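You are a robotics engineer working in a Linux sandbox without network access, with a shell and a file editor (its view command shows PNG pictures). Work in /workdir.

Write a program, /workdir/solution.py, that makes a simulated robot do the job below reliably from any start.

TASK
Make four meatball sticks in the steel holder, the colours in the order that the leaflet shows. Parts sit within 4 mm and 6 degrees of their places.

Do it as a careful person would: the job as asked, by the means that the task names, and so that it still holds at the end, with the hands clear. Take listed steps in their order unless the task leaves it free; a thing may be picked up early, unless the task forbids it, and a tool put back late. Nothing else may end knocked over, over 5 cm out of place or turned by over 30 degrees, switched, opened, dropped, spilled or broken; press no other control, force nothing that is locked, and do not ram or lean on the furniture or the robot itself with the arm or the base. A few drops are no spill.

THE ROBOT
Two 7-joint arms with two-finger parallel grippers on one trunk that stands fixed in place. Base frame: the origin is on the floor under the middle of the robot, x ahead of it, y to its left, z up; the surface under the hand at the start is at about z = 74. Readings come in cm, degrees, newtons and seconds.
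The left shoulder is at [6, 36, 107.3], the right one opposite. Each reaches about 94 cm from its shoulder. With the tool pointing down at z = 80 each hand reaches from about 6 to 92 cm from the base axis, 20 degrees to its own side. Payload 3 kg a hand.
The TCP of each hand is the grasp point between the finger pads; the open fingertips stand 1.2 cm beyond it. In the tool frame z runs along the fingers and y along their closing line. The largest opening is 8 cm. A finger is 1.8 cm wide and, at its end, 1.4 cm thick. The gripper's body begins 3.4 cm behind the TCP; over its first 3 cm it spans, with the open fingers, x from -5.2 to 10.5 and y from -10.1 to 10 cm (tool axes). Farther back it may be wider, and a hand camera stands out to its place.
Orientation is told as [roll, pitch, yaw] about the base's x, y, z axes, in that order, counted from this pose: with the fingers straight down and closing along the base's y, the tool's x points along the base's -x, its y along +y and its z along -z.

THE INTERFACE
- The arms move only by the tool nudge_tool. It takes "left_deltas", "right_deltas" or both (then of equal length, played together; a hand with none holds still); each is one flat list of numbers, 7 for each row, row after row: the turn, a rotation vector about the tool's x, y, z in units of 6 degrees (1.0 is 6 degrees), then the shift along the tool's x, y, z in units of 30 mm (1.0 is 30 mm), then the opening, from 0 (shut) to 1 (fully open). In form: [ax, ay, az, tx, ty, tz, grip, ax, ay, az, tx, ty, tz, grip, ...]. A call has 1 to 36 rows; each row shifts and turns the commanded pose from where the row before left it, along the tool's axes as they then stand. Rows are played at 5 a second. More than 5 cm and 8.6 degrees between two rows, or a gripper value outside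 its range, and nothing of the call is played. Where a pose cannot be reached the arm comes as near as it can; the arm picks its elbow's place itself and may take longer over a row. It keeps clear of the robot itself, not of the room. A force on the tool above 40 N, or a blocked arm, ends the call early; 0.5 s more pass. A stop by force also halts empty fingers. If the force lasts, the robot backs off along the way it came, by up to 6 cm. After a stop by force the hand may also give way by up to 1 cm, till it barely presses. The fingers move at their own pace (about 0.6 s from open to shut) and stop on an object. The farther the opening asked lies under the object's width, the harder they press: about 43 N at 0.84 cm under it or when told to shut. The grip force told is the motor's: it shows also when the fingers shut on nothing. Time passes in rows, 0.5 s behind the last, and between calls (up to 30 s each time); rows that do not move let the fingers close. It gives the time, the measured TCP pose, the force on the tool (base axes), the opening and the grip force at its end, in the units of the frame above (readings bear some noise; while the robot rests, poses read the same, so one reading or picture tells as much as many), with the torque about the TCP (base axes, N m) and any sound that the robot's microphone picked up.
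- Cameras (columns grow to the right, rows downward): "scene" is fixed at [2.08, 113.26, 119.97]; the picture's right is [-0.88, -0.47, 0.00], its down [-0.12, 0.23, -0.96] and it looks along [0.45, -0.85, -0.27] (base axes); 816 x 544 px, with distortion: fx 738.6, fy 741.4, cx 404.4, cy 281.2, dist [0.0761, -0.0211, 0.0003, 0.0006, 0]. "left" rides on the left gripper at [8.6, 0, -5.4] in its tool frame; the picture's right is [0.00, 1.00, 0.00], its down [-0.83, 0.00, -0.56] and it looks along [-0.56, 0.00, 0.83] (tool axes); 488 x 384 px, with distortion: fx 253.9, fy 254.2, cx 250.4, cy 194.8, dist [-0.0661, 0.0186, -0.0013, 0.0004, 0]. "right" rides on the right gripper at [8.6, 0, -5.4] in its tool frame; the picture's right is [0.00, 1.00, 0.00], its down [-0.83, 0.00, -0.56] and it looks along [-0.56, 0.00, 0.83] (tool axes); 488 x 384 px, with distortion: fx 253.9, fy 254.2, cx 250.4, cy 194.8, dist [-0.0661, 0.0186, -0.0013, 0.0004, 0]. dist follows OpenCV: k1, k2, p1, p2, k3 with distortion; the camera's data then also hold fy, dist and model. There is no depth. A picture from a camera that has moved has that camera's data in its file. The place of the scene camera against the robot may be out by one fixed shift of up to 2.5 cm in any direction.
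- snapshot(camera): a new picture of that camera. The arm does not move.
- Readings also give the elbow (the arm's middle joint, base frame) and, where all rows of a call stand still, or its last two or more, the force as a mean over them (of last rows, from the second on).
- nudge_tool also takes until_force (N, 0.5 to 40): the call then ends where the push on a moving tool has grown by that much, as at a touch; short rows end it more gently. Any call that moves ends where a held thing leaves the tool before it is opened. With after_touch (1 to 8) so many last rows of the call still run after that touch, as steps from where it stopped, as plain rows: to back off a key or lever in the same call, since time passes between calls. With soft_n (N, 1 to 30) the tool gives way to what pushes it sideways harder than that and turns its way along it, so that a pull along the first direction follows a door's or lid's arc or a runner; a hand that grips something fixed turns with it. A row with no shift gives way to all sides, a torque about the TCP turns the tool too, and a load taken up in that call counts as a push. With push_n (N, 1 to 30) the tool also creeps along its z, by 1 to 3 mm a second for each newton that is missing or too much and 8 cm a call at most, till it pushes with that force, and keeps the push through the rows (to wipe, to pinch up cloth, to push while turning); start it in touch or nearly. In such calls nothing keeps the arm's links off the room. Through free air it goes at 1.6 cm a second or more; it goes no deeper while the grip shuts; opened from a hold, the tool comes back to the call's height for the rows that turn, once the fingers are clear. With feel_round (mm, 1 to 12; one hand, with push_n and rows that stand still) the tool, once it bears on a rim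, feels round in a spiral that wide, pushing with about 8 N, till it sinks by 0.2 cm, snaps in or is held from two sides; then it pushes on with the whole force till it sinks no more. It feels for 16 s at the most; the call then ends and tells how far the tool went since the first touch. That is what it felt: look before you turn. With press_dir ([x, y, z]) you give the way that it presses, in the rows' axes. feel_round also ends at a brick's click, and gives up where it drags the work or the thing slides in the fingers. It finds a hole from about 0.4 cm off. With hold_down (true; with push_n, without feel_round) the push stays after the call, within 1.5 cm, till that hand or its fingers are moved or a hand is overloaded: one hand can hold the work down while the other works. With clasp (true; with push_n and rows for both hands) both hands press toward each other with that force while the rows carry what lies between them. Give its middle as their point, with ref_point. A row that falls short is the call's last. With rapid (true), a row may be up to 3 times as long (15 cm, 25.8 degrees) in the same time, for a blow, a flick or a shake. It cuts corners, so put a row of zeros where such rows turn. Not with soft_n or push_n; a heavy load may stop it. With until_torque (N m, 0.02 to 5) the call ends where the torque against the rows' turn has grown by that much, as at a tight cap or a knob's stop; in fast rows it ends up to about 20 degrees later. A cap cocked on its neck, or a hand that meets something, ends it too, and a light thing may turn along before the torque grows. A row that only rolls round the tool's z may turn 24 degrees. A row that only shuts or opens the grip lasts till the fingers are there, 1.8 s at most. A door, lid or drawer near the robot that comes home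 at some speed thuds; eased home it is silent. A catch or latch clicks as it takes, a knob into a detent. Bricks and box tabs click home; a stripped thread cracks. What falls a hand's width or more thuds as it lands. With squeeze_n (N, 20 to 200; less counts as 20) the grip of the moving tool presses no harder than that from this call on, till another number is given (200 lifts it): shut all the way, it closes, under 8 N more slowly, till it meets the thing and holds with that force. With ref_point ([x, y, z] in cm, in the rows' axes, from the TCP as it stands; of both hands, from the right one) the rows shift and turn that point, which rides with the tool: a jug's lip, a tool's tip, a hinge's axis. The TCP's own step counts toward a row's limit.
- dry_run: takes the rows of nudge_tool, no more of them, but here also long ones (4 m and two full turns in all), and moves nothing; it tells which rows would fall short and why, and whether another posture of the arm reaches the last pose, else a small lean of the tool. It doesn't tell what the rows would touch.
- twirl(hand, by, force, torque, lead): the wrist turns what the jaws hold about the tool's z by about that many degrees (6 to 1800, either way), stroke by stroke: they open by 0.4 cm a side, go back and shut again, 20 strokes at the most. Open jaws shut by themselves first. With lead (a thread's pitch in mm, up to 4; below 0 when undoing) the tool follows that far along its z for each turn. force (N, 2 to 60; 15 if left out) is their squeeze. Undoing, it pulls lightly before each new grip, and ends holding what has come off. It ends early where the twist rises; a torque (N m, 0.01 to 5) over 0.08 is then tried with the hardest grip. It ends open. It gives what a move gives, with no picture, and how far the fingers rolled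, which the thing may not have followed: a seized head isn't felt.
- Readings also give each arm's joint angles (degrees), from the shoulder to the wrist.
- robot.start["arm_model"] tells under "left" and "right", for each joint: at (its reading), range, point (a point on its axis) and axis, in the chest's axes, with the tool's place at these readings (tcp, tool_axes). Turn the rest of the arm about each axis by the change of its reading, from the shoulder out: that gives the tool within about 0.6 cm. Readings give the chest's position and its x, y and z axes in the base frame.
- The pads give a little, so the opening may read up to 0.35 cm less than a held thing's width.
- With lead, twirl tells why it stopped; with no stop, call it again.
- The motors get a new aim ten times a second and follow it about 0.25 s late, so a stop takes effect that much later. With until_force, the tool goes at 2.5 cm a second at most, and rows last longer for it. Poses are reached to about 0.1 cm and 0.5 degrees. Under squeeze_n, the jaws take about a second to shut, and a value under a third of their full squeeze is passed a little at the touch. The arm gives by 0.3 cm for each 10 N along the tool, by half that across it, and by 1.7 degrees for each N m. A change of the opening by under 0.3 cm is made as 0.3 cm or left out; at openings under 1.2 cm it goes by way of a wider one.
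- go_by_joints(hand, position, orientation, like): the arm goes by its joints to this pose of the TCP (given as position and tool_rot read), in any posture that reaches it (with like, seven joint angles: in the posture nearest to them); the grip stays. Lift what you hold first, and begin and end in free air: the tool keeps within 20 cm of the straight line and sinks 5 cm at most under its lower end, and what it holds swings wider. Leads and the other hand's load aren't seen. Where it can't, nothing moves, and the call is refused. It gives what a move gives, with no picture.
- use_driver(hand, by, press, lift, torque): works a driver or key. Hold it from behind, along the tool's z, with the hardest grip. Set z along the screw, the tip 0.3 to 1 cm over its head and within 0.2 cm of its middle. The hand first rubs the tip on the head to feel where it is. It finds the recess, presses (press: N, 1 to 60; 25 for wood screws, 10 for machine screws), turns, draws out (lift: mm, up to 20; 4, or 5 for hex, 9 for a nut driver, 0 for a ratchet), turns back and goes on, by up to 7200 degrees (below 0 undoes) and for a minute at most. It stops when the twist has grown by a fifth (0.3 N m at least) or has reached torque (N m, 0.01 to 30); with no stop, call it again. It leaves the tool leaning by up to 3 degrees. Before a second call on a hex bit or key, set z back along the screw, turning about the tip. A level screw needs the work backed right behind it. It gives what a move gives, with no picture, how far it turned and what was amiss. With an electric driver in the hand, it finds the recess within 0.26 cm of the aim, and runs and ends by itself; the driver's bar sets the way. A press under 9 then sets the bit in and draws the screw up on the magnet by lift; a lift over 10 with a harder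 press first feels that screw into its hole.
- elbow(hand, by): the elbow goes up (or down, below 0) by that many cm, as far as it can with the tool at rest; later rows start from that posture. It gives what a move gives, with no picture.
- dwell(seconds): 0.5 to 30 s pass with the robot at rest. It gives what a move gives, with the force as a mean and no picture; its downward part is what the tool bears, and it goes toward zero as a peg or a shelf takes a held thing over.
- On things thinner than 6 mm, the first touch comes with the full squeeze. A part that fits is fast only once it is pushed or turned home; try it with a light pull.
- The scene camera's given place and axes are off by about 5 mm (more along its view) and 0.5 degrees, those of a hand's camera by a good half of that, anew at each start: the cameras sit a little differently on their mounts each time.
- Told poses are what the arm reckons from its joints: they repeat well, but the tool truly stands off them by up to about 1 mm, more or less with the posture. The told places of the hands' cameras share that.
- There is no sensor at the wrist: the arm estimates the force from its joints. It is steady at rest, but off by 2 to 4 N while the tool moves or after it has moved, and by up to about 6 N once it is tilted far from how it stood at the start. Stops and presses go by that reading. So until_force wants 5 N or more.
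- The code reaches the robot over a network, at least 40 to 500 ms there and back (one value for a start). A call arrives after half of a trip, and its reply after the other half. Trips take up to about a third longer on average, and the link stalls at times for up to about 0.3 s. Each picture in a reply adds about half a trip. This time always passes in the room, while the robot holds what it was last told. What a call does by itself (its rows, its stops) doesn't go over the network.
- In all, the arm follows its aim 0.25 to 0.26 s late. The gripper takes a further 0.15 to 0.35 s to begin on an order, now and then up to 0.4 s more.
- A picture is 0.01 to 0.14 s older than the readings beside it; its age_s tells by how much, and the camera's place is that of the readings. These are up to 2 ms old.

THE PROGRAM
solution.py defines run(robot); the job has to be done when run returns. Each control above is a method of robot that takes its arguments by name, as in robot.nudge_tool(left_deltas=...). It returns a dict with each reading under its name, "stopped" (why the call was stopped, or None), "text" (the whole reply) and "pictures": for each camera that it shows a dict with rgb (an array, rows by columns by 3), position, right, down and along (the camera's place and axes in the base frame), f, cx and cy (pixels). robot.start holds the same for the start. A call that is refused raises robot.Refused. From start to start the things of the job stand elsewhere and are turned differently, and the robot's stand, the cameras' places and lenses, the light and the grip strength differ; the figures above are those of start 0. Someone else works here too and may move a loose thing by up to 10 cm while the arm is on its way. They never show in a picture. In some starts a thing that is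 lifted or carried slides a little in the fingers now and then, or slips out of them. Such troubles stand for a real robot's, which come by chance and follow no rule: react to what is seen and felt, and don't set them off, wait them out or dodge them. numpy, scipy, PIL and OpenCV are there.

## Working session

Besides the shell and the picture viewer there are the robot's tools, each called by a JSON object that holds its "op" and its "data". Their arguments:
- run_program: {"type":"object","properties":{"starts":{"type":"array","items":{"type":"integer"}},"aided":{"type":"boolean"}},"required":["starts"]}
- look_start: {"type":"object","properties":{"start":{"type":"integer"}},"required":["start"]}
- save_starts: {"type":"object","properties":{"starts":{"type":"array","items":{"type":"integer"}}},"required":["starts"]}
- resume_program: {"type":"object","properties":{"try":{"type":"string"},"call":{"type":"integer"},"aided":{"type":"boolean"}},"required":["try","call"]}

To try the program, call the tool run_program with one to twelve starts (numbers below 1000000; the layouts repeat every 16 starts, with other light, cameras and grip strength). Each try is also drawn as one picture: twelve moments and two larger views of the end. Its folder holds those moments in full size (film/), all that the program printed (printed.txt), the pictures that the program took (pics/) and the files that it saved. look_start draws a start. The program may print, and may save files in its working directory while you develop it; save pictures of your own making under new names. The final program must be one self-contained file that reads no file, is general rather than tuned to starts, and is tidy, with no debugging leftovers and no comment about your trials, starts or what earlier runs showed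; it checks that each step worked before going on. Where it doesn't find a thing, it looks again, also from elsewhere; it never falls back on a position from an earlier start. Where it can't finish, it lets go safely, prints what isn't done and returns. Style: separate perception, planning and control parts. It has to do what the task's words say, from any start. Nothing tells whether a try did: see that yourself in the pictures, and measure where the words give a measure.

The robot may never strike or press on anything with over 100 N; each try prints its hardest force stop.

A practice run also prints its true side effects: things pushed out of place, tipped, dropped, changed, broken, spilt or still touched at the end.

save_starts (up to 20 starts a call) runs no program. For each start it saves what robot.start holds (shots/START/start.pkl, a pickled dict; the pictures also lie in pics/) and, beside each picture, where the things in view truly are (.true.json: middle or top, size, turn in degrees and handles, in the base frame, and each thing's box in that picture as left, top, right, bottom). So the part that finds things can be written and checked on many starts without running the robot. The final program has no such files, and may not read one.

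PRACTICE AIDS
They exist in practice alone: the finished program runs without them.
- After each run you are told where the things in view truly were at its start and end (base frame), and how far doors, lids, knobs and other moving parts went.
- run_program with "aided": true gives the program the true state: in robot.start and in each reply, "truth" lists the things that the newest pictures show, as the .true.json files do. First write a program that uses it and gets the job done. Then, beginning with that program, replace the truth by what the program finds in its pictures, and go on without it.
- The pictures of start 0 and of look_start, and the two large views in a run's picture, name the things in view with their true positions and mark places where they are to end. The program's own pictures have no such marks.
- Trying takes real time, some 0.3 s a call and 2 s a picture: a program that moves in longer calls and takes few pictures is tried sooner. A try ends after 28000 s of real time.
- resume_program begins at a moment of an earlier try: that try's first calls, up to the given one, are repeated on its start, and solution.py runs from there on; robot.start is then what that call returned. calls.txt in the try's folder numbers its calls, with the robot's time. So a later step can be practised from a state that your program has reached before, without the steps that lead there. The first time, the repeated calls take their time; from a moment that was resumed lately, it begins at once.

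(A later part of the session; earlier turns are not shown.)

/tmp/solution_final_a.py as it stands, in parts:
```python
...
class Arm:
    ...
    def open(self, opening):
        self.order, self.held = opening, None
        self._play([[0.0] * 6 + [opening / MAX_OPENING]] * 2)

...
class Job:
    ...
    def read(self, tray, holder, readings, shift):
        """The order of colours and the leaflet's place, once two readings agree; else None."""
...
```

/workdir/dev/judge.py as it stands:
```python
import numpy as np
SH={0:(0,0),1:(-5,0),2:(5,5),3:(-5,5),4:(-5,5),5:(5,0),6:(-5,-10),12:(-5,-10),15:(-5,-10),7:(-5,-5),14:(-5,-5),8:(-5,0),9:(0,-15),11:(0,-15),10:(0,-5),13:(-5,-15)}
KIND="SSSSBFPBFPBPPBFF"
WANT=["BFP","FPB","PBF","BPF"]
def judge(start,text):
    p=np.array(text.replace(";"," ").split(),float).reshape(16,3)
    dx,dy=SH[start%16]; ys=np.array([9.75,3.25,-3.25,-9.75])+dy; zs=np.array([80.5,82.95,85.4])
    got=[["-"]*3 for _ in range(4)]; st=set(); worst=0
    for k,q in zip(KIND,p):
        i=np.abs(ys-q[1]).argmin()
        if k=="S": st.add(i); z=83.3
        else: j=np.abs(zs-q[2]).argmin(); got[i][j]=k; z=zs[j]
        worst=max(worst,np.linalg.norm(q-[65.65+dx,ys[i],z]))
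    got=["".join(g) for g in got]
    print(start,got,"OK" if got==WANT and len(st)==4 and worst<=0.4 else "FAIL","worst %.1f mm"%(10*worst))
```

View /workdir/runs/023_start201/film.png

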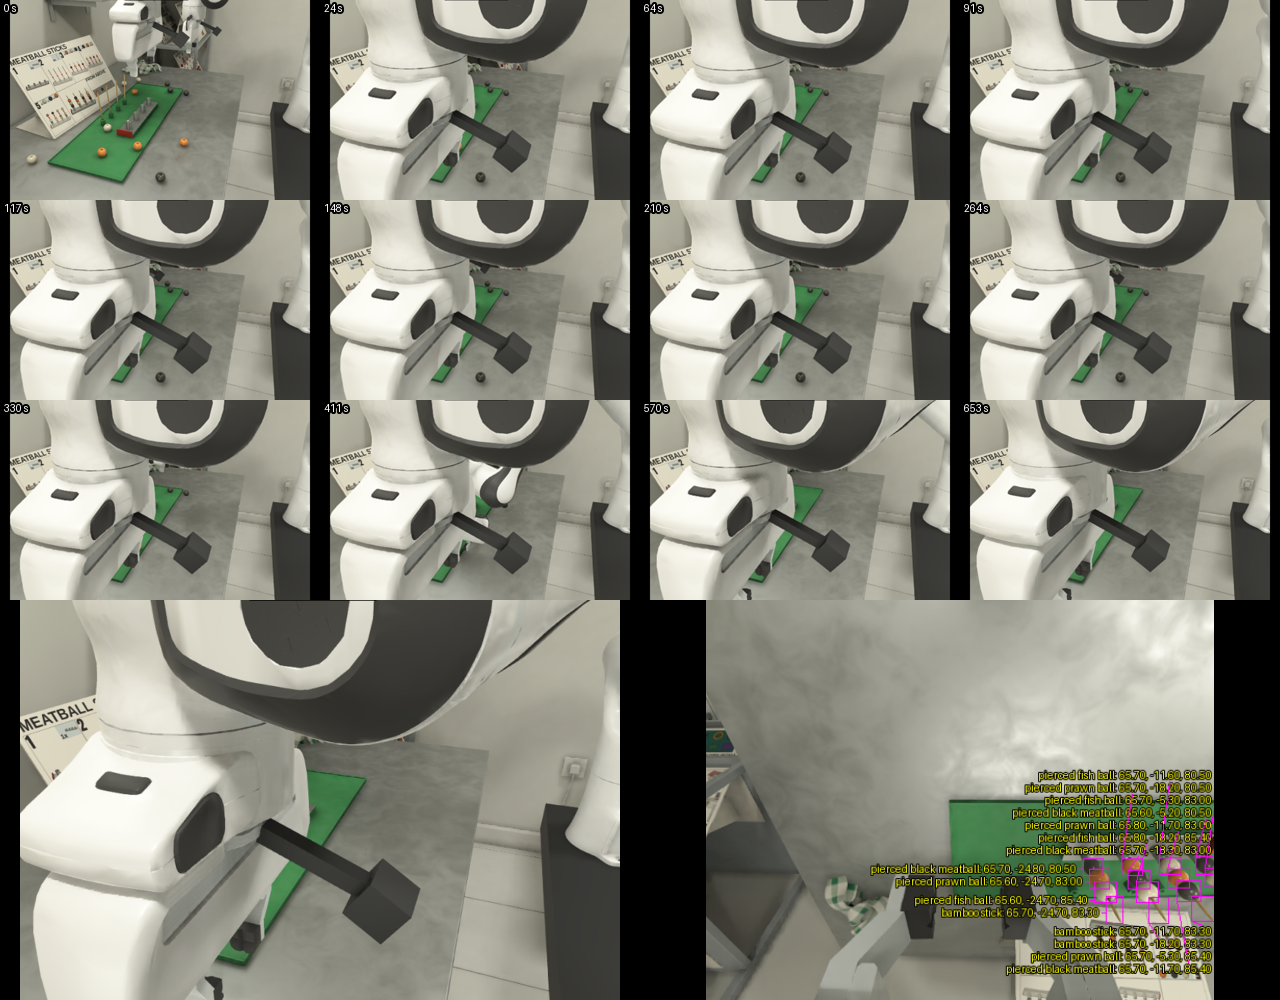

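View /workdir/runs/023_start204/film.png

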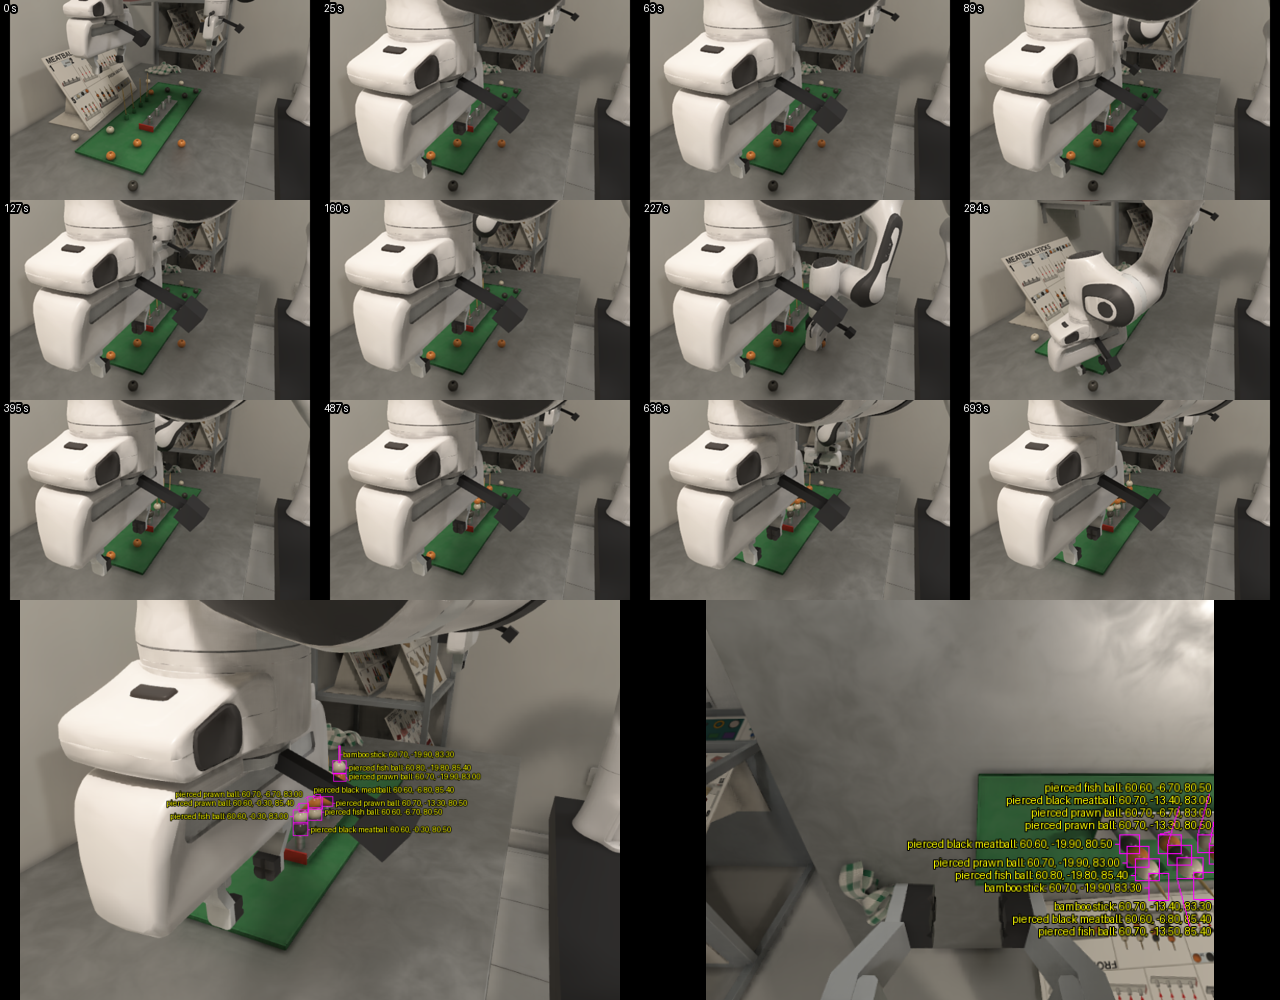

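{"op": "run_program", "data": {"starts": [212,213,214,215,70004,81237,160006,320007,480009,640014,800015,960001], "aided": false}}

```text
start 212: the program ran to its end; ended at 552 s after 410 calls; force stops 0; side effects: none; picture: runs/024_start212/film.png
truly, at the start (base frame, cm): bamboo stick middle [71.9, 14.3, 81.9], turned -90.0 degrees; bamboo stick middle [71.9, 8.3, 81.9], turned -90.0 degrees; bamboo stick middle [71.5, 2.3, 81.9], turned -90.0 degrees; bamboo stick middle [71.4, -4.2, 81.9], turned -90.0 degrees; pierced black meatball middle [57.2, -24.4, 76.1], turned 8.0 degrees; pierced fish ball middle [70.0, -9.9, 76.1], turned 25.0 degrees; pierced prawn ball middle [59.9, 26.4, 76.1], turned -7.0 degrees; pierced black meatball middle [41.3, 30.0, 75.2], turned -169.0 degrees; pierced fish ball middle [76.2, 41.8, 75.2], turned -14.0 degrees; pierced prawn ball middle [64.7, 34.8, 76.1], turned -165.0 degrees; pierced black meatball middle [53.7, -14.8, 76.1], turned -161.0 degrees; pierced prawn ball middle [59.7, -31.3, 75.2], turned -77.0 degrees; pierced prawn ball middle [46.4, 21.4, 75.2], turned -117.0 degrees; pierced black meatball middle [61.7, -12.1, 76.1], turned -4.0 degrees; pierced fish ball middle [67.2, 8.7, 76.1], turned -24.0 degrees; pierced fish ball middle [72.5, -20.3, 76.1], turned -61.0 degrees
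truly, at the end (base frame, cm): bamboo stick middle [60.7, 14.8, 83.3], turned -90.0 degrees; bamboo stick middle [60.7, 8.3, 83.3], turned -90.0 degrees; bamboo stick middle [60.7, 1.8, 83.3], turned -94.0 degrees; bamboo stick middle [60.6, -4.7, 83.3], turned -91.0 degrees; pierced black meatball middle [60.7, -4.8, 80.5], turned -92.0 degrees; pierced fish ball middle [60.6, 1.8, 85.4], turned -5.0 degrees; pierced prawn ball middle [60.7, 8.3, 83.0], turned 38.0 degrees; pierced black meatball middle [60.7, 14.8, 80.5], turned -169.0 degrees; pierced fish ball middle [60.7, 14.8, 83.0], turned -72.0 degrees; pierced prawn ball middle [60.6, 14.8, 85.4], turned -75.0 degrees; pierced black meatball middle [60.7, 1.8, 83.0], turned -159.0 degrees; pierced prawn ball middle [60.7, -4.7, 83.0], turned -6.0 degrees; pierced prawn ball middle [60.7, 1.8, 80.5], turned -115.0 degrees; pierced black meatball middle [60.7, 8.3, 85.4], turned 40.0 degrees; pierced fish ball middle [60.6, 8.3, 80.5], turned 141.0 degrees; pierced fish ball middle [60.6, -4.8, 85.4], turned -61.0 degrees
Done: four meatball sticks stand in the holder.

start 213: the program ran to its end; ended at 636 s after 542 calls; force stops 0; side effects: none; picture: runs/024_start213/film.png
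truly, at the start (base frame, cm): bamboo stick middle [81.9, 9.3, 81.9], turned -90.0 degrees; bamboo stick middle [81.9, 3.3, 81.9], turned -90.0 degrees; bamboo stick middle [81.5, -2.7, 81.9], turned -90.0 degrees; bamboo stick middle [81.4, -9.3, 81.9], turned -90.0 degrees; pierced black meatball middle [58.5, -25.0, 75.3], turned 97.0 degrees; pierced fish ball middle [91.5, -37.0, 75.2], turned -23.0 degrees; pierced prawn ball middle [55.8, 9.4, 75.2], turned -114.0 degrees; pierced black meatball middle [53.5, 26.5, 75.2], turned 122.0 degrees; pierced fish ball middle [77.8, 4.8, 76.1], turned -1.0 degrees; pierced prawn ball middle [72.8, 25.9, 76.1], turned 170.0 degrees; pierced black meatball middle [67.6, -28.8, 76.1], turned 28.0 degrees; pierced prawn ball middle [75.8, -27.1, 76.1], turned 176.0 degrees; pierced prawn ball middle [58.6, -14.1, 75.2], turned -124.0 degrees; pierced black meatball middle [90.5, -30.8, 75.2], turned -118.0 degrees; pierced fish ball middle [81.5, 21.2, 76.1], turned -73.0 degrees; pierced fish ball middle [84.5, -31.0, 76.1], turned 90.0 degrees
truly, at the end (base frame, cm): bamboo stick middle [70.6, 9.7, 83.3], turned -64.0 degrees; bamboo stick middle [70.6, 3.3, 83.3], turned -45.0 degrees; bamboo stick middle [70.6, -3.3, 83.3], turned -91.0 degrees; bamboo stick middle [70.6, -9.7, 83.3], turned -90.0 degrees; pierced black meatball middle [70.5, -3.3, 83.0], turned -114.0 degrees; pierced fish ball middle [70.5, -3.3, 85.4], turned 128.0 degrees; pierced prawn ball middle [70.6, 3.4, 83.0], turned -113.0 degrees; pierced black meatball middle [70.6, 9.7, 80.5], turned 122.0 degrees; pierced fish ball middle [70.6, 9.8, 83.0], turned 164.0 degrees; pierced prawn ball middle [70.6, 9.8, 85.4], turned 170.0 degrees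; pierced black meatball middle [70.6, -9.7, 80.5], turned -47.0 degrees; pierced prawn ball middle [70.6, -9.7, 83.0], turned 175.0 degrees; pierced prawn ball middle [70.6, -3.2, 80.5], turned -124.0 degrees; pierced black meatball middle [70.5, 3.3, 85.4], turned -115.0 degrees; pierced fish ball middle [70.6, 3.3, 80.5], turned -72.0 degrees; pierced fish ball middle [70.5, -9.7, 85.4], turned 89.0 degrees
a black meatball is not where it was
a black meatball has turned in the fingers
Done: four meatball sticks stand in the holder.

start 214: the program ran to its end; ended at 594 s after 415 calls; force stops 0; side effects: none; picture: runs/024_start214/film.png
truly, at the start (base frame, cm): bamboo stick middle [72.0, -0.7, 81.9], turned -90.0 degrees; bamboo stick middle [72.0, -6.7, 81.9], turned -90.0 degrees; bamboo stick middle [72.0, -12.7, 81.9], turned -90.0 degrees; bamboo stick middle [71.4, -19.2, 81.9], turned -90.0 degrees; pierced black meatball middle [53.3, -35.3, 76.1], turned -174.0 degrees; pierced fish ball middle [66.9, -31.1, 76.1], turned -33.0 degrees; pierced prawn ball middle [62.5, 7.3, 76.1], turned -32.0 degrees; pierced black meatball middle [59.2, 14.8, 76.1], turned -136.0 degrees; pierced fish ball middle [68.8, 20.0, 76.1], turned 38.0 degrees; pierced prawn ball middle [63.3, 21.6, 76.2], turned -40.0 degrees; pierced black meatball middle [55.4, -30.2, 76.1], turned 123.0 degrees; pierced prawn ball middle [60.7, -27.8, 76.1], turned -90.0 degrees; pierced prawn ball middle [46.0, 2.5, 75.2], turned 1.0 degrees; pierced black meatball middle [70.1, -40.3, 76.1], turned 17.0 degrees; pierced fish ball middle [71.9, 28.0, 75.2], turned 8.0 degrees; pierced fish ball middle [80.8, -36.6, 75.2], turned 137.0 degrees
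truly, at the end (base frame, cm): bamboo stick middle [60.6, -0.2, 83.3], turned -91.0 degrees; bamboo stick middle [60.7, -6.8, 83.3], turned -88.0 degrees; bamboo stick middle [60.7, -13.3, 83.3], turned -86.0 degrees; bamboo stick middle [60.7, -19.8, 83.3], turned -82.0 degrees; pierced black meatball middle [60.6, -13.3, 83.0], turned -83.0 degrees; pierced fish ball middle [60.7, -6.8, 80.5], turned -33.0 degrees; pierced prawn ball middle [60.6, -6.8, 83.0], turned 27.0 degrees; pierced black meatball middle [60.6, -0.2, 80.5], turned -136.0 degrees; pierced fish ball middle [60.6, -13.2, 85.4], turned 113.0 degrees; pierced prawn ball middle [60.6, -0.2, 85.4], turned -41.0 degrees; pierced black meatball middle [60.7, -6.8, 85.4], turned 109.0 degrees; pierced prawn ball middle [60.8, -19.8, 83.0], turned -163.0 degrees; pierced prawn ball middle [60.7, -13.2, 80.5], turned 2.0 degrees; pierced black meatball middle [60.7, -19.8, 80.5], turned 109.0 degrees; pierced fish ball middle [60.6, -0.2, 83.0], turned -52.0 degrees; pierced fish ball middle [60.7, -19.8, 85.4], turned 120.0 degrees
Done: four meatball sticks stand in the holder.

start 215: the program ran to its end; ended at 523 s after 430 calls; force stops 0; side effects: none; picture: runs/024_start215/film.png
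truly, at the start (base frame, cm): bamboo stick middle [72.0, 4.3, 81.9], turned -90.0 degrees; bamboo stick middle [72.0, -1.7, 81.9], turned -90.0 degrees; bamboo stick middle [71.4, -7.7, 81.9], turned -90.0 degrees; bamboo stick middle [71.4, -14.2, 81.9], turned -90.0 degrees; pierced black meatball middle [55.1, -32.8, 76.1], turned -76.0 degrees; pierced fish ball middle [74.2, -20.5, 76.1], turned 93.0 degrees; pierced prawn ball middle [54.5, 8.8, 76.1], turned 146.0 degrees; pierced black meatball middle [42.4, 19.3, 75.2], turned -16.0 degrees; pierced fish ball middle [68.9, 9.1, 76.1], turned -113.0 degrees; pierced prawn ball middle [64.7, 19.8, 76.1], turned 151.0 degrees; pierced black meatball middle [55.3, -27.5, 76.1], turned -23.0 degrees; pierced prawn ball middle [61.3, -27.9, 76.1], turned -109.0 degrees; pierced prawn ball middle [38.5, 8.8, 75.2], turned -119.0 degrees; pierced black meatball middle [73.4, -32.2, 76.1], turned 156.0 degrees; pierced fish ball middle [75.4, 14.7, 76.1], turned 113.0 degrees; pierced fish ball middle [62.3, -41.6, 75.2], turned 112.0 degrees
truly, at the end (base frame, cm): bamboo stick middle [60.7, 4.8, 83.3], turned -90.0 degrees; bamboo stick middle [60.7, -1.7, 83.3], turned -89.0 degrees; bamboo stick middle [60.7, -8.2, 83.3], turned -95.0 degrees; bamboo stick middle [60.6, -14.7, 83.3], turned -90.0 degrees; pierced black meatball middle [60.6, -14.7, 80.5], turned -108.0 degrees; pierced fish ball middle [60.7, 4.9, 83.0], turned 93.0 degrees; pierced prawn ball middle [60.7, -8.2, 80.5], turned 146.0 degrees; pierced black meatball middle [60.7, 4.8, 80.5], turned -18.0 degrees; pierced fish ball middle [60.7, -1.8, 80.5], turned -98.0 degrees; pierced prawn ball middle [60.7, 4.8, 85.4], turned 151.0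 degrees; pierced black meatball middle [60.6, -1.7, 85.4], turned -23.0 degrees; pierced prawn ball middle [60.7, -14.7, 83.0], turned -78.0 degrees; pierced prawn ball middle [60.7, -1.6, 83.0], turned -118.0 degrees; pierced black meatball middle [60.7, -8.2, 83.0], turned 157.0 degrees; pierced fish ball middle [60.7, -8.2, 85.4], turned 112.0 degrees; pierced fish ball middle [60.7, -14.7, 85.4], turned -174.0 degrees
the fingers did not get hold of a part
a black meatball is not where it was
Done: four meatball sticks stand in the holder.

start 70004: the program ran to its end; ended at 669 s after 571 calls; force stops 0; side effects: none; picture: runs/024_start70004/film.png
truly, at the start (base frame, cm): bamboo stick middle [71.9, 14.3, 81.9], turned -90.0 degrees; bamboo stick middle [71.9, 8.3, 81.9], turned -90.0 degrees; bamboo stick middle [71.5, 2.3, 81.9], turned -90.0 degrees; bamboo stick middle [71.4, -4.3, 81.9], turned -90.0 degrees; pierced black meatball middle [57.2, -24.4, 76.1], turned 8.0 degrees; pierced fish ball middle [70.0, -9.9, 76.1], turned 25.0 degrees; pierced prawn ball middle [59.9, 26.4, 76.1], turned -7.0 degrees; pierced black meatball middle [41.3, 30.0, 75.2], turned -169.0 degrees; pierced fish ball middle [76.2, 41.7, 75.2], turned -14.0 degrees; pierced prawn ball middle [64.7, 34.8, 76.1], turned -166.0 degrees; pierced black meatball middle [53.7, -14.8, 76.1], turned -161.0 degrees; pierced prawn ball middle [59.6, -31.4, 75.2], turned -77.0 degrees; pierced prawn ball middle [46.4, 21.4, 75.2], turned -117.0 degrees; pierced black meatball middle [61.7, -12.1, 76.1], turned -4.0 degrees; pierced fish ball middle [67.2, 8.7, 76.1], turned -24.0 degrees; pierced fish ball middle [72.5, -20.3, 76.1], turned -61.0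 degrees
truly, at the end (base frame, cm): bamboo stick middle [60.6, 14.7, 83.3], turned -86.0 degrees; bamboo stick middle [60.7, 8.3, 83.3], turned -88.0 degrees; bamboo stick middle [60.7, 1.9, 83.3], turned -112.0 degrees; bamboo stick middle [60.7, -4.7, 83.3], turned -88.0 degrees; pierced black meatball middle [60.6, -4.7, 80.5], turned -82.0 degrees; pierced fish ball middle [60.7, 2.0, 85.4], turned 24.0 degrees; pierced prawn ball middle [60.7, 8.3, 83.0], turned 22.0 degrees; pierced black meatball middle [60.7, 14.7, 80.5], turned -168.0 degrees; pierced fish ball middle [60.7, 8.2, 80.5], turned -73.0 degrees; pierced prawn ball middle [60.7, 14.7, 85.4], turned -64.0 degrees; pierced black meatball middle [60.7, 8.3, 85.4], turned 68.0 degrees; pierced prawn ball middle [60.7, -4.6, 83.0], turned 16.0 degrees; pierced prawn ball middle [60.6, 1.7, 80.5], turned -112.0 degrees; pierced black meatball middle [60.7, 1.9, 83.0], turned -1.0 degrees; pierced fish ball middle [60.6, 14.7, 83.0], turned 157.0 degrees; pierced fish ball middle [60.8, -4.7, 85.4], turned -63.0 degrees
a part slipped out of the right hand
the fingers did not get hold of a part
a black meatball is not where it was
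the right hand did not get through
Done: four meatball sticks stand in the holder.

start 81237: the program ran to its end; ended at 647 s after 542 calls; force stops 0; side effects: none; picture: runs/024_start81237/film.png
truly, at the start (base frame, cm): bamboo stick middle [81.9, 9.3, 81.9], turned -90.0 degrees; bamboo stick middle [81.9, 3.3, 81.9], turned -90.0 degrees; bamboo stick middle [81.5, -2.7, 81.9], turned -90.0 degrees; bamboo stick middle [81.4, -9.2, 81.9], turned -90.0 degrees; pierced black meatball middle [58.6, -25.0, 75.3], turned 97.0 degrees; pierced fish ball middle [91.5, -36.9, 75.2], turned -23.0 degrees; pierced prawn ball middle [55.8, 9.4, 75.2], turned -114.0 degrees; pierced black meatball middle [53.5, 26.5, 75.2], turned 122.0 degrees; pierced fish ball middle [77.8, 4.8, 76.1], turned -1.0 degrees; pierced prawn ball middle [72.8, 25.9, 76.1], turned 170.0 degrees; pierced black meatball middle [67.6, -28.8, 76.1], turned 28.0 degrees; pierced prawn ball middle [75.8, -27.1, 76.1], turned 176.0 degrees; pierced prawn ball middle [58.6, -14.0, 75.2], turned -124.0 degrees; pierced black meatball middle [90.5, -30.7, 75.2], turned -118.0 degrees; pierced fish ball middle [81.5, 21.2, 76.1], turned -73.0 degrees; pierced fish ball middle [84.5, -31.0, 76.1], turned 90.0 degrees
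truly, at the end (base frame, cm): bamboo stick middle [70.6, 9.8, 83.3], turned -67.0 degrees; bamboo stick middle [70.6, 3.3, 83.3], turned -44.0 degrees; bamboo stick middle [70.7, -3.2, 83.3], turned -115.0 degrees; bamboo stick middle [70.7, -9.7, 83.3], turned -57.0 degrees; pierced black meatball middle [70.7, -3.1, 83.0], turned -114.0 degrees; pierced fish ball middle [70.7, -3.1, 85.4], turned 110.0 degrees; pierced prawn ball middle [70.6, 3.2, 83.0], turned -113.0 degrees; pierced black meatball middle [70.6, 9.8, 80.5], turned 120.0 degrees; pierced fish ball middle [70.6, 9.7, 83.0], turned 158.0 degrees; pierced prawn ball middle [70.6, 9.8, 85.4], turned 169.0 degrees; pierced black meatball middle [70.6, -9.7, 80.5], turned 104.0 degrees; pierced prawn ball middle [70.6, -9.7, 83.0], turned 175.0 degrees; pierced prawn ball middle [70.7, -3.1, 80.5], turned -124.0 degrees; pierced black meatball middle [70.6, 3.2, 85.4], turned 113.0 degrees; pierced fish ball middle [70.6, 3.3, 80.5], turned -72.0 degrees; pierced fish ball middle [70.7, -9.6, 85.4], turned 90.0 degrees
a black meatball has turned in the fingers
Done: four meatball sticks stand in the holder.

start 160006: the program ran to its end; ended at 487 s after 409 calls; force stops 0; side effects: none; picture: runs/024_start160006/film.png
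truly, at the start (base frame, cm): bamboo stick middle [72.0, -0.7, 81.9], turned -90.0 degrees; bamboo stick middle [72.0, -6.7, 81.9], turned -90.0 degrees; bamboo stick middle [72.0, -12.7, 81.9], turned -90.0 degrees; bamboo stick middle [71.4, -19.2, 81.9], turned -90.0 degrees; pierced black meatball middle [53.3, -35.3, 76.1], turned -174.0 degrees; pierced fish ball middle [66.9, -31.1, 76.1], turned -33.0 degrees; pierced prawn ball middle [62.5, 7.3, 76.1], turned -32.0 degrees; pierced black meatball middle [59.2, 14.8, 76.1], turned -136.0 degrees; pierced fish ball middle [68.8, 20.0, 76.1], turned 38.0 degrees; pierced prawn ball middle [63.3, 21.6, 76.2], turned -40.0 degrees; pierced black meatball middle [55.4, -30.2, 76.1], turned 123.0 degrees; pierced prawn ball middle [60.7, -27.8, 76.1], turned -90.0 degrees; pierced prawn ball middle [46.0, 2.5, 75.2], turned 1.0 degrees; pierced black meatball middle [70.1, -40.3, 76.1], turned 17.0 degrees; pierced fish ball middle [71.9, 28.0, 75.2], turned 8.0 degrees; pierced fish ball middle [80.8, -36.6, 75.2], turned 137.0 degrees
truly, at the end (base frame, cm): bamboo stick middle [60.6, -0.2, 83.3], turned -90.0 degrees; bamboo stick middle [60.7, -6.8, 83.3], turned -90.0 degrees; bamboo stick middle [60.7, -13.2, 83.3], turned -87.0 degrees; bamboo stick middle [60.7, -19.8, 83.3], turned -90.0 degrees; pierced black meatball middle [60.6, -13.2, 83.0], turned -86.0 degrees; pierced fish ball middle [60.7, -6.8, 80.5], turned -22.0 degrees; pierced prawn ball middle [60.7, -6.8, 83.0], turned -75.0 degrees; pierced black meatball middle [60.6, -0.2, 80.5], turned -135.0 degrees; pierced fish ball middle [60.7, -13.2, 85.4], turned 113.0 degrees; pierced prawn ball middle [60.6, -0.2, 85.4], turned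 -40.0 degrees; pierced black meatball middle [60.6, -6.8, 85.4], turned 108.0 degrees; pierced prawn ball middle [60.6, -19.8, 83.0], turned -162.0 degrees; pierced prawn ball middle [60.6, -13.3, 80.5], turned 2.0 degrees; pierced black meatball middle [60.6, -19.8, 80.5], turned 108.0 degrees; pierced fish ball middle [60.6, -0.3, 83.0], turned 8.0 degrees; pierced fish ball middle [60.7, -19.7, 85.4], turned 120.0 degrees
Done: four meatball sticks stand in the holder.

start 320007: the program ran to its end; ended at 695 s after 418 calls; force stops 0; side effects: none; picture: runs/024_start320007/film.png
truly, at the start (base frame, cm): bamboo stick middle [72.0, 4.3, 81.9], turned -90.0 degrees; bamboo stick middle [72.0, -1.7, 81.9], turned -90.0 degrees; bamboo stick middle [71.4, -7.7, 81.9], turned -90.0 degrees; bamboo stick middle [71.4, -14.2, 81.9], turned -90.0 degrees; pierced black meatball middle [55.1, -32.8, 76.1], turned -76.0 degrees; pierced fish ball middle [74.2, -20.5, 76.1], turned 93.0 degrees; pierced prawn ball middle [54.5, 8.8, 76.1], turned 146.0 degrees; pierced black meatball middle [42.4, 19.3, 75.2], turned -16.0 degrees; pierced fish ball middle [68.9, 9.1, 76.1], turned -113.0 degrees; pierced prawn ball middle [64.7, 19.8, 76.1], turned 151.0 degrees; pierced black meatball middle [55.3, -27.5, 76.1], turned -23.0 degrees; pierced prawn ball middle [61.3, -27.9, 76.1], turned -109.0 degrees; pierced prawn ball middle [38.5, 8.8, 75.2], turned -119.0 degrees; pierced black meatball middle [73.4, -32.2, 76.1], turned 156.0 degrees; pierced fish ball middle [75.4, 14.7, 76.1], turned 113.0 degrees; pierced fish ball middle [62.3, -41.6, 75.2], turned 112.0 degrees
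truly, at the end (base frame, cm): bamboo stick middle [60.7, 4.8, 83.3], turned -67.0 degrees; bamboo stick middle [60.7, -1.7, 83.3], turned -69.0 degrees; bamboo stick middle [60.6, -8.1, 83.3], turned -116.0 degrees; bamboo stick middle [60.6, -14.7, 83.3], turned -89.0 degrees; pierced black meatball middle [60.6, -14.7, 80.5], turned -114.0 degrees; pierced fish ball middle [60.7, -8.1, 85.4], turned 93.0 degrees; pierced prawn ball middle [60.6, -8.1, 80.5], turned 147.0 degrees; pierced black meatball middle [60.6, 4.9, 80.5], turned -17.0 degrees; pierced fish ball middle [60.7, -1.7, 80.5], turned -98.0 degrees; pierced prawn ball middle [60.6, 4.8, 85.4], turned 151.0 degrees; pierced black meatball middle [60.6, -1.6, 85.4], turned -22.0 degrees; pierced prawn ball middle [60.6, -14.7, 83.0], turned -76.0 degrees; pierced prawn ball middle [60.7, -1.6, 83.0], turned -114.0 degrees; pierced black meatball middle [60.6, -8.2, 83.0], turned 148.0 degrees; pierced fish ball middle [60.6, 4.8, 83.0], turned 112.0 degrees; pierced fish ball middle [60.7, -14.6, 85.4], turned -171.0 degrees
Done: four meatball sticks stand in the holder.

start 480009: the program ran to its end; ended at 524 s after 427 calls; force stops 0; side effects: none; picture: runs/024_start480009/film.png
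truly, at the start (base frame, cm): bamboo stick middle [76.9, -5.7, 81.9], turned -90.0 degrees; bamboo stick middle [76.9, -11.7, 81.9], turned -90.0 degrees; bamboo stick middle [76.5, -17.7, 81.9], turned -90.0 degrees; bamboo stick middle [76.4, -24.2, 81.9], turned -90.0 degrees; pierced black meatball middle [61.7, -42.5, 76.1], turned -90.0 degrees; pierced fish ball middle [82.1, -51.1, 75.2], turned 48.0 degrees; pierced prawn ball middle [58.5, 3.3, 76.1], turned 67.0 degrees; pierced black meatball middle [47.1, 13.2, 75.2], turned -90.0 degrees; pierced fish ball middle [86.6, 18.7, 75.2], turned -167.0 degrees; pierced prawn ball middle [67.7, 9.9, 76.1], turned 57.0 degrees; pierced black meatball middle [54.2, -43.5, 75.3], turned 87.0 degrees; pierced prawn ball middle [76.8, -34.9, 76.1], turned 177.0 degrees; pierced prawn ball middle [45.2, -4.8, 75.2], turned -128.0 degrees; pierced black meatball middle [66.1, -51.5, 75.2], turned -123.0 degrees; pierced fish ball middle [73.2, -3.2, 76.1], turned -16.0 degrees; pierced fish ball middle [87.0, -43.9, 75.2], turned 171.0 degrees
truly, at the end (base frame, cm): bamboo stick middle [65.6, -5.1, 83.3], turned -87.0 degrees; bamboo stick middle [65.6, -11.6, 83.3], turned -90.0 degrees; bamboo stick middle [65.7, -18.1, 83.3], turned -90.0 degrees; bamboo stick middle [65.7, -24.7, 83.3], turned -91.0 degrees; pierced black meatball middle [65.7, -18.1, 83.0], turned -90.0 degrees; pierced fish ball middle [65.7, -24.6, 85.4], turned 93.0 degrees; pierced prawn ball middle [65.6, -11.6, 83.0], turned -23.0 degrees; pierced black meatball middle [65.7, -5.2, 80.5], turned -91.0 degrees; pierced fish ball middle [65.6, -5.2, 83.0], turned -153.0 degrees; pierced prawn ball middle [65.6, -5.1, 85.4],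 turned 58.0 degrees; pierced black meatball middle [65.5, -11.5, 85.4], turned 85.0 degrees; pierced prawn ball middle [65.8, -24.7, 83.0], turned 176.0 degrees; pierced prawn ball middle [65.7, -18.1, 80.5], turned -127.0 degrees; pierced black meatball middle [65.7, -24.7, 80.5], turned -33.0 degrees; pierced fish ball middle [65.6, -11.7, 80.5], turned -22.0 degrees; pierced fish ball middle [65.6, -18.1, 85.4], turned 141.0 degrees
Done: four meatball sticks stand in the holder.

start 640014: the program ran to its end; ended at 702 s after 422 calls; force stops 0; side effects: none; picture: runs/024_start640014/film.png
truly, at the start (base frame, cm): bamboo stick middle [72.0, 4.3, 81.9], turned -90.0 degrees; bamboo stick middle [72.0, -1.7, 81.9], turned -90.0 degrees; bamboo stick middle [72.0, -7.7, 81.9], turned -90.0 degrees; bamboo stick middle [71.4, -14.2, 81.9], turned -90.0 degrees; pierced black meatball middle [54.0, -32.0, 76.1], turned 118.0 degrees; pierced fish ball middle [80.5, -41.0, 75.2], turned -157.0 degrees; pierced prawn ball middle [53.1, 5.4, 76.2], turned 53.0 degrees; pierced black meatball middle [57.1, 20.7, 76.1], turned 11.0 degrees; pierced fish ball middle [79.2, 29.0, 75.2], turned -51.0 degrees; pierced prawn ball middle [62.6, 23.5, 76.1], turned 35.0 degrees; pierced black meatball middle [53.9, -26.3, 76.1], turned 102.0 degrees; pierced prawn ball middle [71.8, -19.9, 76.1], turned -92.0 degrees; pierced prawn ball middle [49.0, -14.4, 75.3], turned 66.0 degrees; pierced black meatball middle [79.5, -31.4, 75.2], turned 14.0 degrees; pierced fish ball middle [70.7, 20.3, 76.1], turned 26.0 degrees; pierced fish ball middle [59.3, -22.7, 76.1], turned -148.0 degrees
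truly, at the end (base frame, cm): bamboo stick middle [60.7, 4.8, 83.3], turned -88.0 degrees; bamboo stick middle [60.7, -1.7, 83.3], turned -69.0 degrees; bamboo stick middle [60.7, -8.3, 83.3], turned -89.0 degrees; bamboo stick middle [60.6, -14.8, 83.3], turned -93.0 degrees; pierced black meatball middle [60.6, -14.8, 80.5], turned 113.0 degrees; pierced fish ball middle [60.7, -14.9, 85.4], turned -157.0 degrees; pierced prawn ball middle [60.7, 4.8, 85.4], turned 113.0 degrees; pierced black meatball middle [60.6, 4.8, 80.5], turned 12.0 degrees; pierced fish ball middle [60.6, 4.8, 83.0], turned -67.0 degrees; pierced prawn ball middle [60.8, -1.7, 83.0], turned 111.0 degrees; pierced black meatball middle [60.7, -1.8, 85.4], turned 104.0 degrees; pierced prawn ball middle [60.6, -14.8, 83.0], turned -56.0 degrees; pierced prawn ball middle [60.7, -8.2, 80.5], turned 68.0 degrees; pierced black meatball middle [60.7, -8.4, 83.0], turned 24.0 degrees; pierced fish ball middle [60.7, -1.7, 80.5], turned 25.0 degrees; pierced fish ball middle [60.8, -8.4, 85.4], turned 137.0 degrees
Done: four meatball sticks stand in the holder.

start 800015: the program ran to its end; ended at 542 s after 422 calls; force stops 0; side effects: none; picture: runs/024_start800015/film.png
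truly, at the start (base frame, cm): bamboo stick middle [71.9, -0.7, 81.9], turned -90.0 degrees; bamboo stick middle [71.9, -6.7, 81.9], turned -90.0 degrees; bamboo stick middle [71.5, -12.7, 81.9], turned -90.0 degrees; bamboo stick middle [71.4, -19.3, 81.9], turned -90.0 degrees; pierced black meatball middle [57.7, -37.8, 76.1], turned 147.0 degrees; pierced fish ball middle [74.3, -35.0, 76.1], turned -27.0 degrees; pierced prawn ball middle [46.3, 0.2, 75.2], turned -122.0 degrees; pierced black meatball middle [60.0, 14.6, 76.1], turned 2.0 degrees; pierced fish ball middle [79.7, 19.1, 75.2], turned -46.0 degrees; pierced prawn ball middle [64.1, 21.3, 76.1], turned -67.0 degrees; pierced black meatball middle [56.7, -30.0, 76.1], turned -90.0 degrees; pierced prawn ball middle [67.3, -44.8, 75.2], turned -20.0 degrees; pierced prawn ball middle [63.6, 7.0, 76.1], turned 13.0 degrees; pierced black meatball middle [73.3, -46.9, 75.3], turned 51.0 degrees; pierced fish ball middle [82.1, 13.0, 75.2], turned -70.0 degrees; pierced fish ball middle [69.2, -24.3, 76.1], turned -45.0 degrees
truly, at the end (base frame, cm): bamboo stick middle [60.6, -0.2, 83.3], turned -89.0 degrees; bamboo stick middle [60.6, -6.7, 83.3], turned -90.0 degrees; bamboo stick middle [60.6, -13.2, 83.3], turned -90.0 degrees; bamboo stick middle [60.7, -19.7, 83.3], turned -90.0 degrees; pierced black meatball middle [60.6, -19.7, 80.5], turned -153.0 degrees; pierced fish ball middle [60.7, -19.7, 85.4], turned -26.0 degrees; pierced prawn ball middle [60.7, -13.3, 80.5], turned -122.0 degrees; pierced black meatball middle [60.6, -0.2, 80.5], turned 2.0 degrees; pierced fish ball middle [60.6, -0.2, 83.0], turned -46.0 degrees; pierced prawn ball middle [60.7, -0.2, 85.4], turned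 -67.0 degrees; pierced black meatball middle [60.6, -13.3, 83.0], turned -94.0 degrees; pierced prawn ball middle [60.7, -19.8, 83.0], turned 69.0 degrees; pierced prawn ball middle [60.6, -6.7, 83.0], turned -18.0 degrees; pierced black meatball middle [60.5, -6.7, 85.4], turned 125.0 degrees; pierced fish ball middle [60.7, -6.7, 80.5], turned -56.0 degrees; pierced fish ball middle [60.5, -13.2, 85.4], turned -45.0 degrees
Done: four meatball sticks stand in the holder.

start 960001: the program ran to its end; ended at 606 s after 479 calls; force stops 0; side effects: none; picture: runs/024_start960001/film.png
truly, at the start (base frame, cm): bamboo stick middle [72.0, 9.3, 81.9], turned -90.0 degrees; bamboo stick middle [72.0, 3.3, 81.9], turned -90.0 degrees; bamboo stick middle [71.5, -2.7, 81.9], turned -90.0 degrees; bamboo stick middle [71.5, -9.3, 81.9], turned -90.0 degrees; pierced black meatball middle [55.9, -22.4, 76.1], turned -119.0 degrees; pierced fish ball middle [59.7, -36.9, 75.2], turned 117.0 degrees; pierced prawn ball middle [48.5, 11.6, 75.3], turned 116.0 degrees; pierced black meatball middle [47.6, 27.6, 75.2], turned -101.0 degrees; pierced fish ball middle [67.7, 36.1, 75.3], turned 173.0 degrees; pierced prawn ball middle [62.7, 29.4, 76.1], turned 37.0 degrees; pierced black meatball middle [49.7, -28.0, 75.2], turned -7.0 degrees; pierced prawn ball middle [80.5, -27.4, 75.2], turned 138.0 degrees; pierced prawn ball middle [43.8, 10.7, 75.2], turned 10.0 degrees; pierced black meatball middle [67.4, -10.5, 76.1], turned -104.0 degrees; pierced fish ball middle [74.3, 38.4, 75.2], turned 95.0 degrees; pierced fish ball middle [69.5, -22.4, 76.1], turned -22.0 degrees
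truly, at the end (base frame, cm): bamboo stick middle [60.6, 9.7, 83.3], turned -89.0 degrees; bamboo stick middle [60.7, 3.2, 83.3], turned -90.0 degrees; bamboo stick middle [60.7, -3.3, 83.3], turned -89.0 degrees; bamboo stick middle [60.6, -9.8, 83.3], turned -90.0 degrees; pierced black meatball middle [60.6, -3.3, 83.0], turned -117.0 degrees; pierced fish ball middle [60.5, -9.8, 85.4], turned -168.0 degrees; pierced prawn ball middle [60.7, 3.2, 83.0], turned 68.0 degrees; pierced black meatball middle [60.6, 9.7, 80.5], turned -66.0 degrees; pierced fish ball middle [60.7, 3.2, 80.5], turned 113.0 degrees; pierced prawn ball middle [60.6, 9.7, 85.4], turned 128.0 degrees; pierced black meatball middle [60.6, -9.8, 80.5], turned -7.0 degrees; pierced prawn ball middle [60.6, -9.8, 83.0], turned 138.0 degrees; pierced prawn ball middle [60.7, -3.4, 80.5], turned 10.0 degrees; pierced black meatball middle [60.6, 3.1, 85.4], turned 75.0 degrees; pierced fish ball middle [60.6, 9.6, 83.0], turned 95.0 degrees; pierced fish ball middle [60.6, -3.3, 85.4], turned -22.0 degrees
Done: four meatball sticks stand in the holder.
```

```bash
cd /workdir && ls runs/023_start201 && head -5 runs/023_start201/calls.txt | cut -c1-250; for s in 201 204 207; do echo == $s; grep -n -i "left the tool\|stopped\|thud" runs/023_start$s/calls.txt | cut -c1-220 | head -20; done
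```

```text
calls.txt
film
film.png
pics
printed.txt
solution.py
1 3.4 s nudge_tool
2 5.3 s nudge_tool
3 5.7 s dry_run
4 9.1 s nudge_tool
5 9.4 s snapshot
== 201
== 204
== 207
```

```bash
cd /workdir && python - <<'EOF'
exec(open('/workdir/dev/judge.py').read())
judge(212,"60.7 14.8 83.3;60.7 8.3 83.3;60.7 1.8 83.3;60.6 -4.7 83.3;60.7 -4.8 80.5;60.6 1.8 85.4;60.7 8.3 83.0;60.7 14.8 80.5;60.7 14.8 83.0;60.6 14.8 85.4;60.7 1.8 83.0;60.7 -4.7 83.0;60.7 1.8 80.5;60.7 8.3 85.4;60.6 8.3 80.5;60.6 -4.8 85.4")
judge(213,"70.6 9.7 83.3;70.6 3.3 83.3;70.6 -3.3 83.3;70.6 -9.7 83.3;70.5 -3.3 83.0;70.5 -3.3 85.4;70.6 3.4 83.0;70.6 9.7 80.5;70.6 9.8 83.0;70.6 9.8 85.4;70.6 -9.7 80.5;70.6 -9.7 83.0;70.6 -3.2 80.5;70.5 3.3 85.4;70.6 3.3 80.5;70.5 -9.7 85.4")
judge(214,"60.6 -0.2 83.3;60.7 -6.8 83.3;60.7 -13.3 83.3;60.7 -19.8 83.3;60.6 -13.3 83.0;60.7 -6.8 80.5;60.6 -6.8 83.0;60.6 -0.2 80.5;60.6 -13.2 85.4;60.6 -0.2 85.4;60.7 -6.8 85.4;60.8 -19.8 83.0;60.7 -13.2 80.5;60.7 -19.8 80.5;60.6 -0.2 83.0;60.7 -19.8 85.4")
judge(215,"60.7 4.8 83.3;60.7 -1.7 83.3;60.7 -8.2 83.3;60.6 -14.7 83.3;60.6 -14.7 80.5;60.7 4.9 83.0;60.7 -8.2 80.5;60.7 4.8 80.5;60.7 -1.8 80.5;60.7 4.8 85.4;60.6 -1.7 85.4;60.7 -14.7 83.0;60.7 -1.6 83.0;60.7 -8.2 83.0;60.7 -8.2 85.4;60.7 -14.7 85.4")
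judge(70004,"60.6 14.7 83.3;60.7 8.3 83.3;60.7 1.9 83.3;60.7 -4.7 83.3;60.6 -4.7 80.5;60.7 2.0 85.4;60.7 8.3 83.0;60.7 14.7 80.5;60.7 8.2 80.5;60.7 14.7 85.4;60.7 8.3 85.4;60.7 -4.6 83.0;60.6 1.7 80.5;60.7 1.9 83.0;60.6 14.7 83.0;60.8 -4.7 85.4")
judge(81237,"70.6 9.8 83.3;70.6 3.3 83.3;70.7 -3.2 83.3;70.7 -9.7 83.3;70.7 -3.1 83.0;70.7 -3.1 85.4;70.6 3.2 83.0;70.6 9.8 80.5;70.6 9.7 83.0;70.6 9.8 85.4;70.6 -9.7 80.5;70.6 -9.7 83.0;70.7 -3.1 80.5;70.6 3.2 85.4;70.6 3.3 80.5;70.7 -9.6 85.4")
judge(160006,"60.6 -0.2 83.3;60.7 -6.8 83.3;60.7 -13.2 83.3;60.7 -19.8 83.3;60.6 -13.2 83.0;60.7 -6.8 80.5;60.7 -6.8 83.0;60.6 -0.2 80.5;60.7 -13.2 85.4;60.6 -0.2 85.4;60.6 -6.8 85.4;60.6 -19.8 83.0;60.6 -13.3 80.5;60.6 -19.8 80.5;60.6 -0.3 83.0;60.7 -19.7 85.4")
judge(320007,"60.7 4.8 83.3;60.7 -1.7 83.3;60.6 -8.1 83.3;60.6 -14.7 83.3;60.6 -14.7 80.5;60.7 -8.1 85.4;60.6 -8.1 80.5;60.6 4.9 80.5;60.7 -1.7 80.5;60.6 4.8 85.4;60.6 -1.6 85.4;60.6 -14.7 83.0;60.7 -1.6 83.0;60.6 -8.2 83.0;60.6 4.8 83.0;60.7 -14.6 85.4")
judge(480009,"65.6 -5.1 83.3;65.6 -11.6 83.3;65.7 -18.1 83.3;65.7 -24.7 83.3;65.7 -18.1 83.0;65.7 -24.6 85.4;65.6 -11.6 83.0;65.7 -5.2 80.5;65.6 -5.2 83.0;65.6 -5.1 85.4;65.5 -11.5 85.4;65.8 -24.7 83.0;65.7 -18.1 80.5;65.7 -24.7 80.5;65.6 -11.7 80.5;65.6 -18.1 85.4")
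judge(640014,"60.7 4.8 83.3;60.7 -1.7 83.3;60.7 -8.3 83.3;60.6 -14.8 83.3;60.6 -14.8 80.5;60.7 -14.9 85.4;60.7 4.8 85.4;60.6 4.8 80.5;60.6 4.8 83.0;60.8 -1.7 83.0;60.7 -1.8 85.4;60.6 -14.8 83.0;60.7 -8.2 80.5;60.7 -8.4 83.0;60.7 -1.7 80.5;60.8 -8.4 85.4")
judge(800015,"60.6 -0.2 83.3;60.6 -6.7 83.3;60.6 -13.2 83.3;60.7 -19.7 83.3;60.6 -19.7 80.5;60.7 -19.7 85.4;60.7 -13.3 80.5;60.6 -0.2 80.5;60.6 -0.2 83.0;60.7 -0.2 85.4;60.6 -13.3 83.0;60.7 -19.8 83.0;60.6 -6.7 83.0;60.5 -6.7 85.4;60.7 -6.7 80.5;60.5 -13.2 85.4")
judge(960001,"60.6 9.7 83.3;60.7 3.2 83.3;60.7 -3.3 83.3;60.6 -9.8 83.3;60.6 -3.3 83.0;60.5 -9.8 85.4;60.7 3.2 83.0;60.6 9.7 80.5;60.7 3.2 80.5;60.6 9.7 85.4;60.6 -9.8 80.5;60.6 -9.8 83.0;60.7 -3.4 80.5;60.6 3.1 85.4;60.6 9.6 83.0;60.6 -3.3 85.4")
EOF
cat runs/02[34]_start*/printed.txt | sort | uniq -c; grep -l "not where" runs/02[34]_start*/printed.txt | wc -l; cmp solution.py /tmp/solution_final_a.py && echo same; ls runs/024_start70004/pics | wc -l; ls runs/024_start70004/pics | head; ls runs/024_start70004/film
```

```text
212 ['BFP', 'FPB', 'PBF', 'BPF'] OK worst 0.9 mm
213 ['BFP', 'FPB', 'PBF', 'BPF'] OK worst 1.7 mm
214 ['BFP', 'FPB', 'PBF', 'BPF'] OK worst 1.7 mm
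215 ['BFP', 'FPB', 'PBF', 'BPF'] OK worst 1.7 mm
70004 ['BFP', 'FPB', 'PBF', 'BPF'] OK worst 2.5 mm
81237 ['BFP', 'FPB', 'PBF', 'BPF'] OK worst 1.7 mm
160006 ['BFP', 'FPB', 'PBF', 'BPF'] OK worst 0.9 mm
320007 ['BFP', 'FPB', 'PBF', 'BPF'] OK worst 1.7 mm
480009 ['BFP', 'FPB', 'PBF', 'BPF'] OK worst 2.9 mm
640014 ['BFP', 'FPB', 'PBF', 'BPF'] OK worst 2.1 mm
800015 ['BFP', 'FPB', 'PBF', 'BPF'] OK worst 1.6 mm
960001 ['BFP', 'FPB', 'PBF', 'BPF'] OK worst 1.7 mm
     24 Done: four meatball sticks stand in the holder.
      2 a black meatball has turned in the fingers
      5 a black meatball is not where it was
      3 a fish ball is not where it was
      1 a part slipped out of the left hand
      2 a part slipped out of the right hand
      1 a prawn ball is not where it was
      4 the fingers did not get hold of a part
      1 the right hand did not get through
8
same
276
000_left.json
000_left.png
000_right.json
000_right.png
000_scene.json
000_scene.png
006_left.json
006_left.png
009_left.json
009_left.png
00_0s.png
01_23s.png
02_65s.png
03_90s.png
04_127s.png
05_162s.png
06_226s.png
07_281s.png
08_386s.png
09_479s.png
10_627s.png
11_669s.png
```

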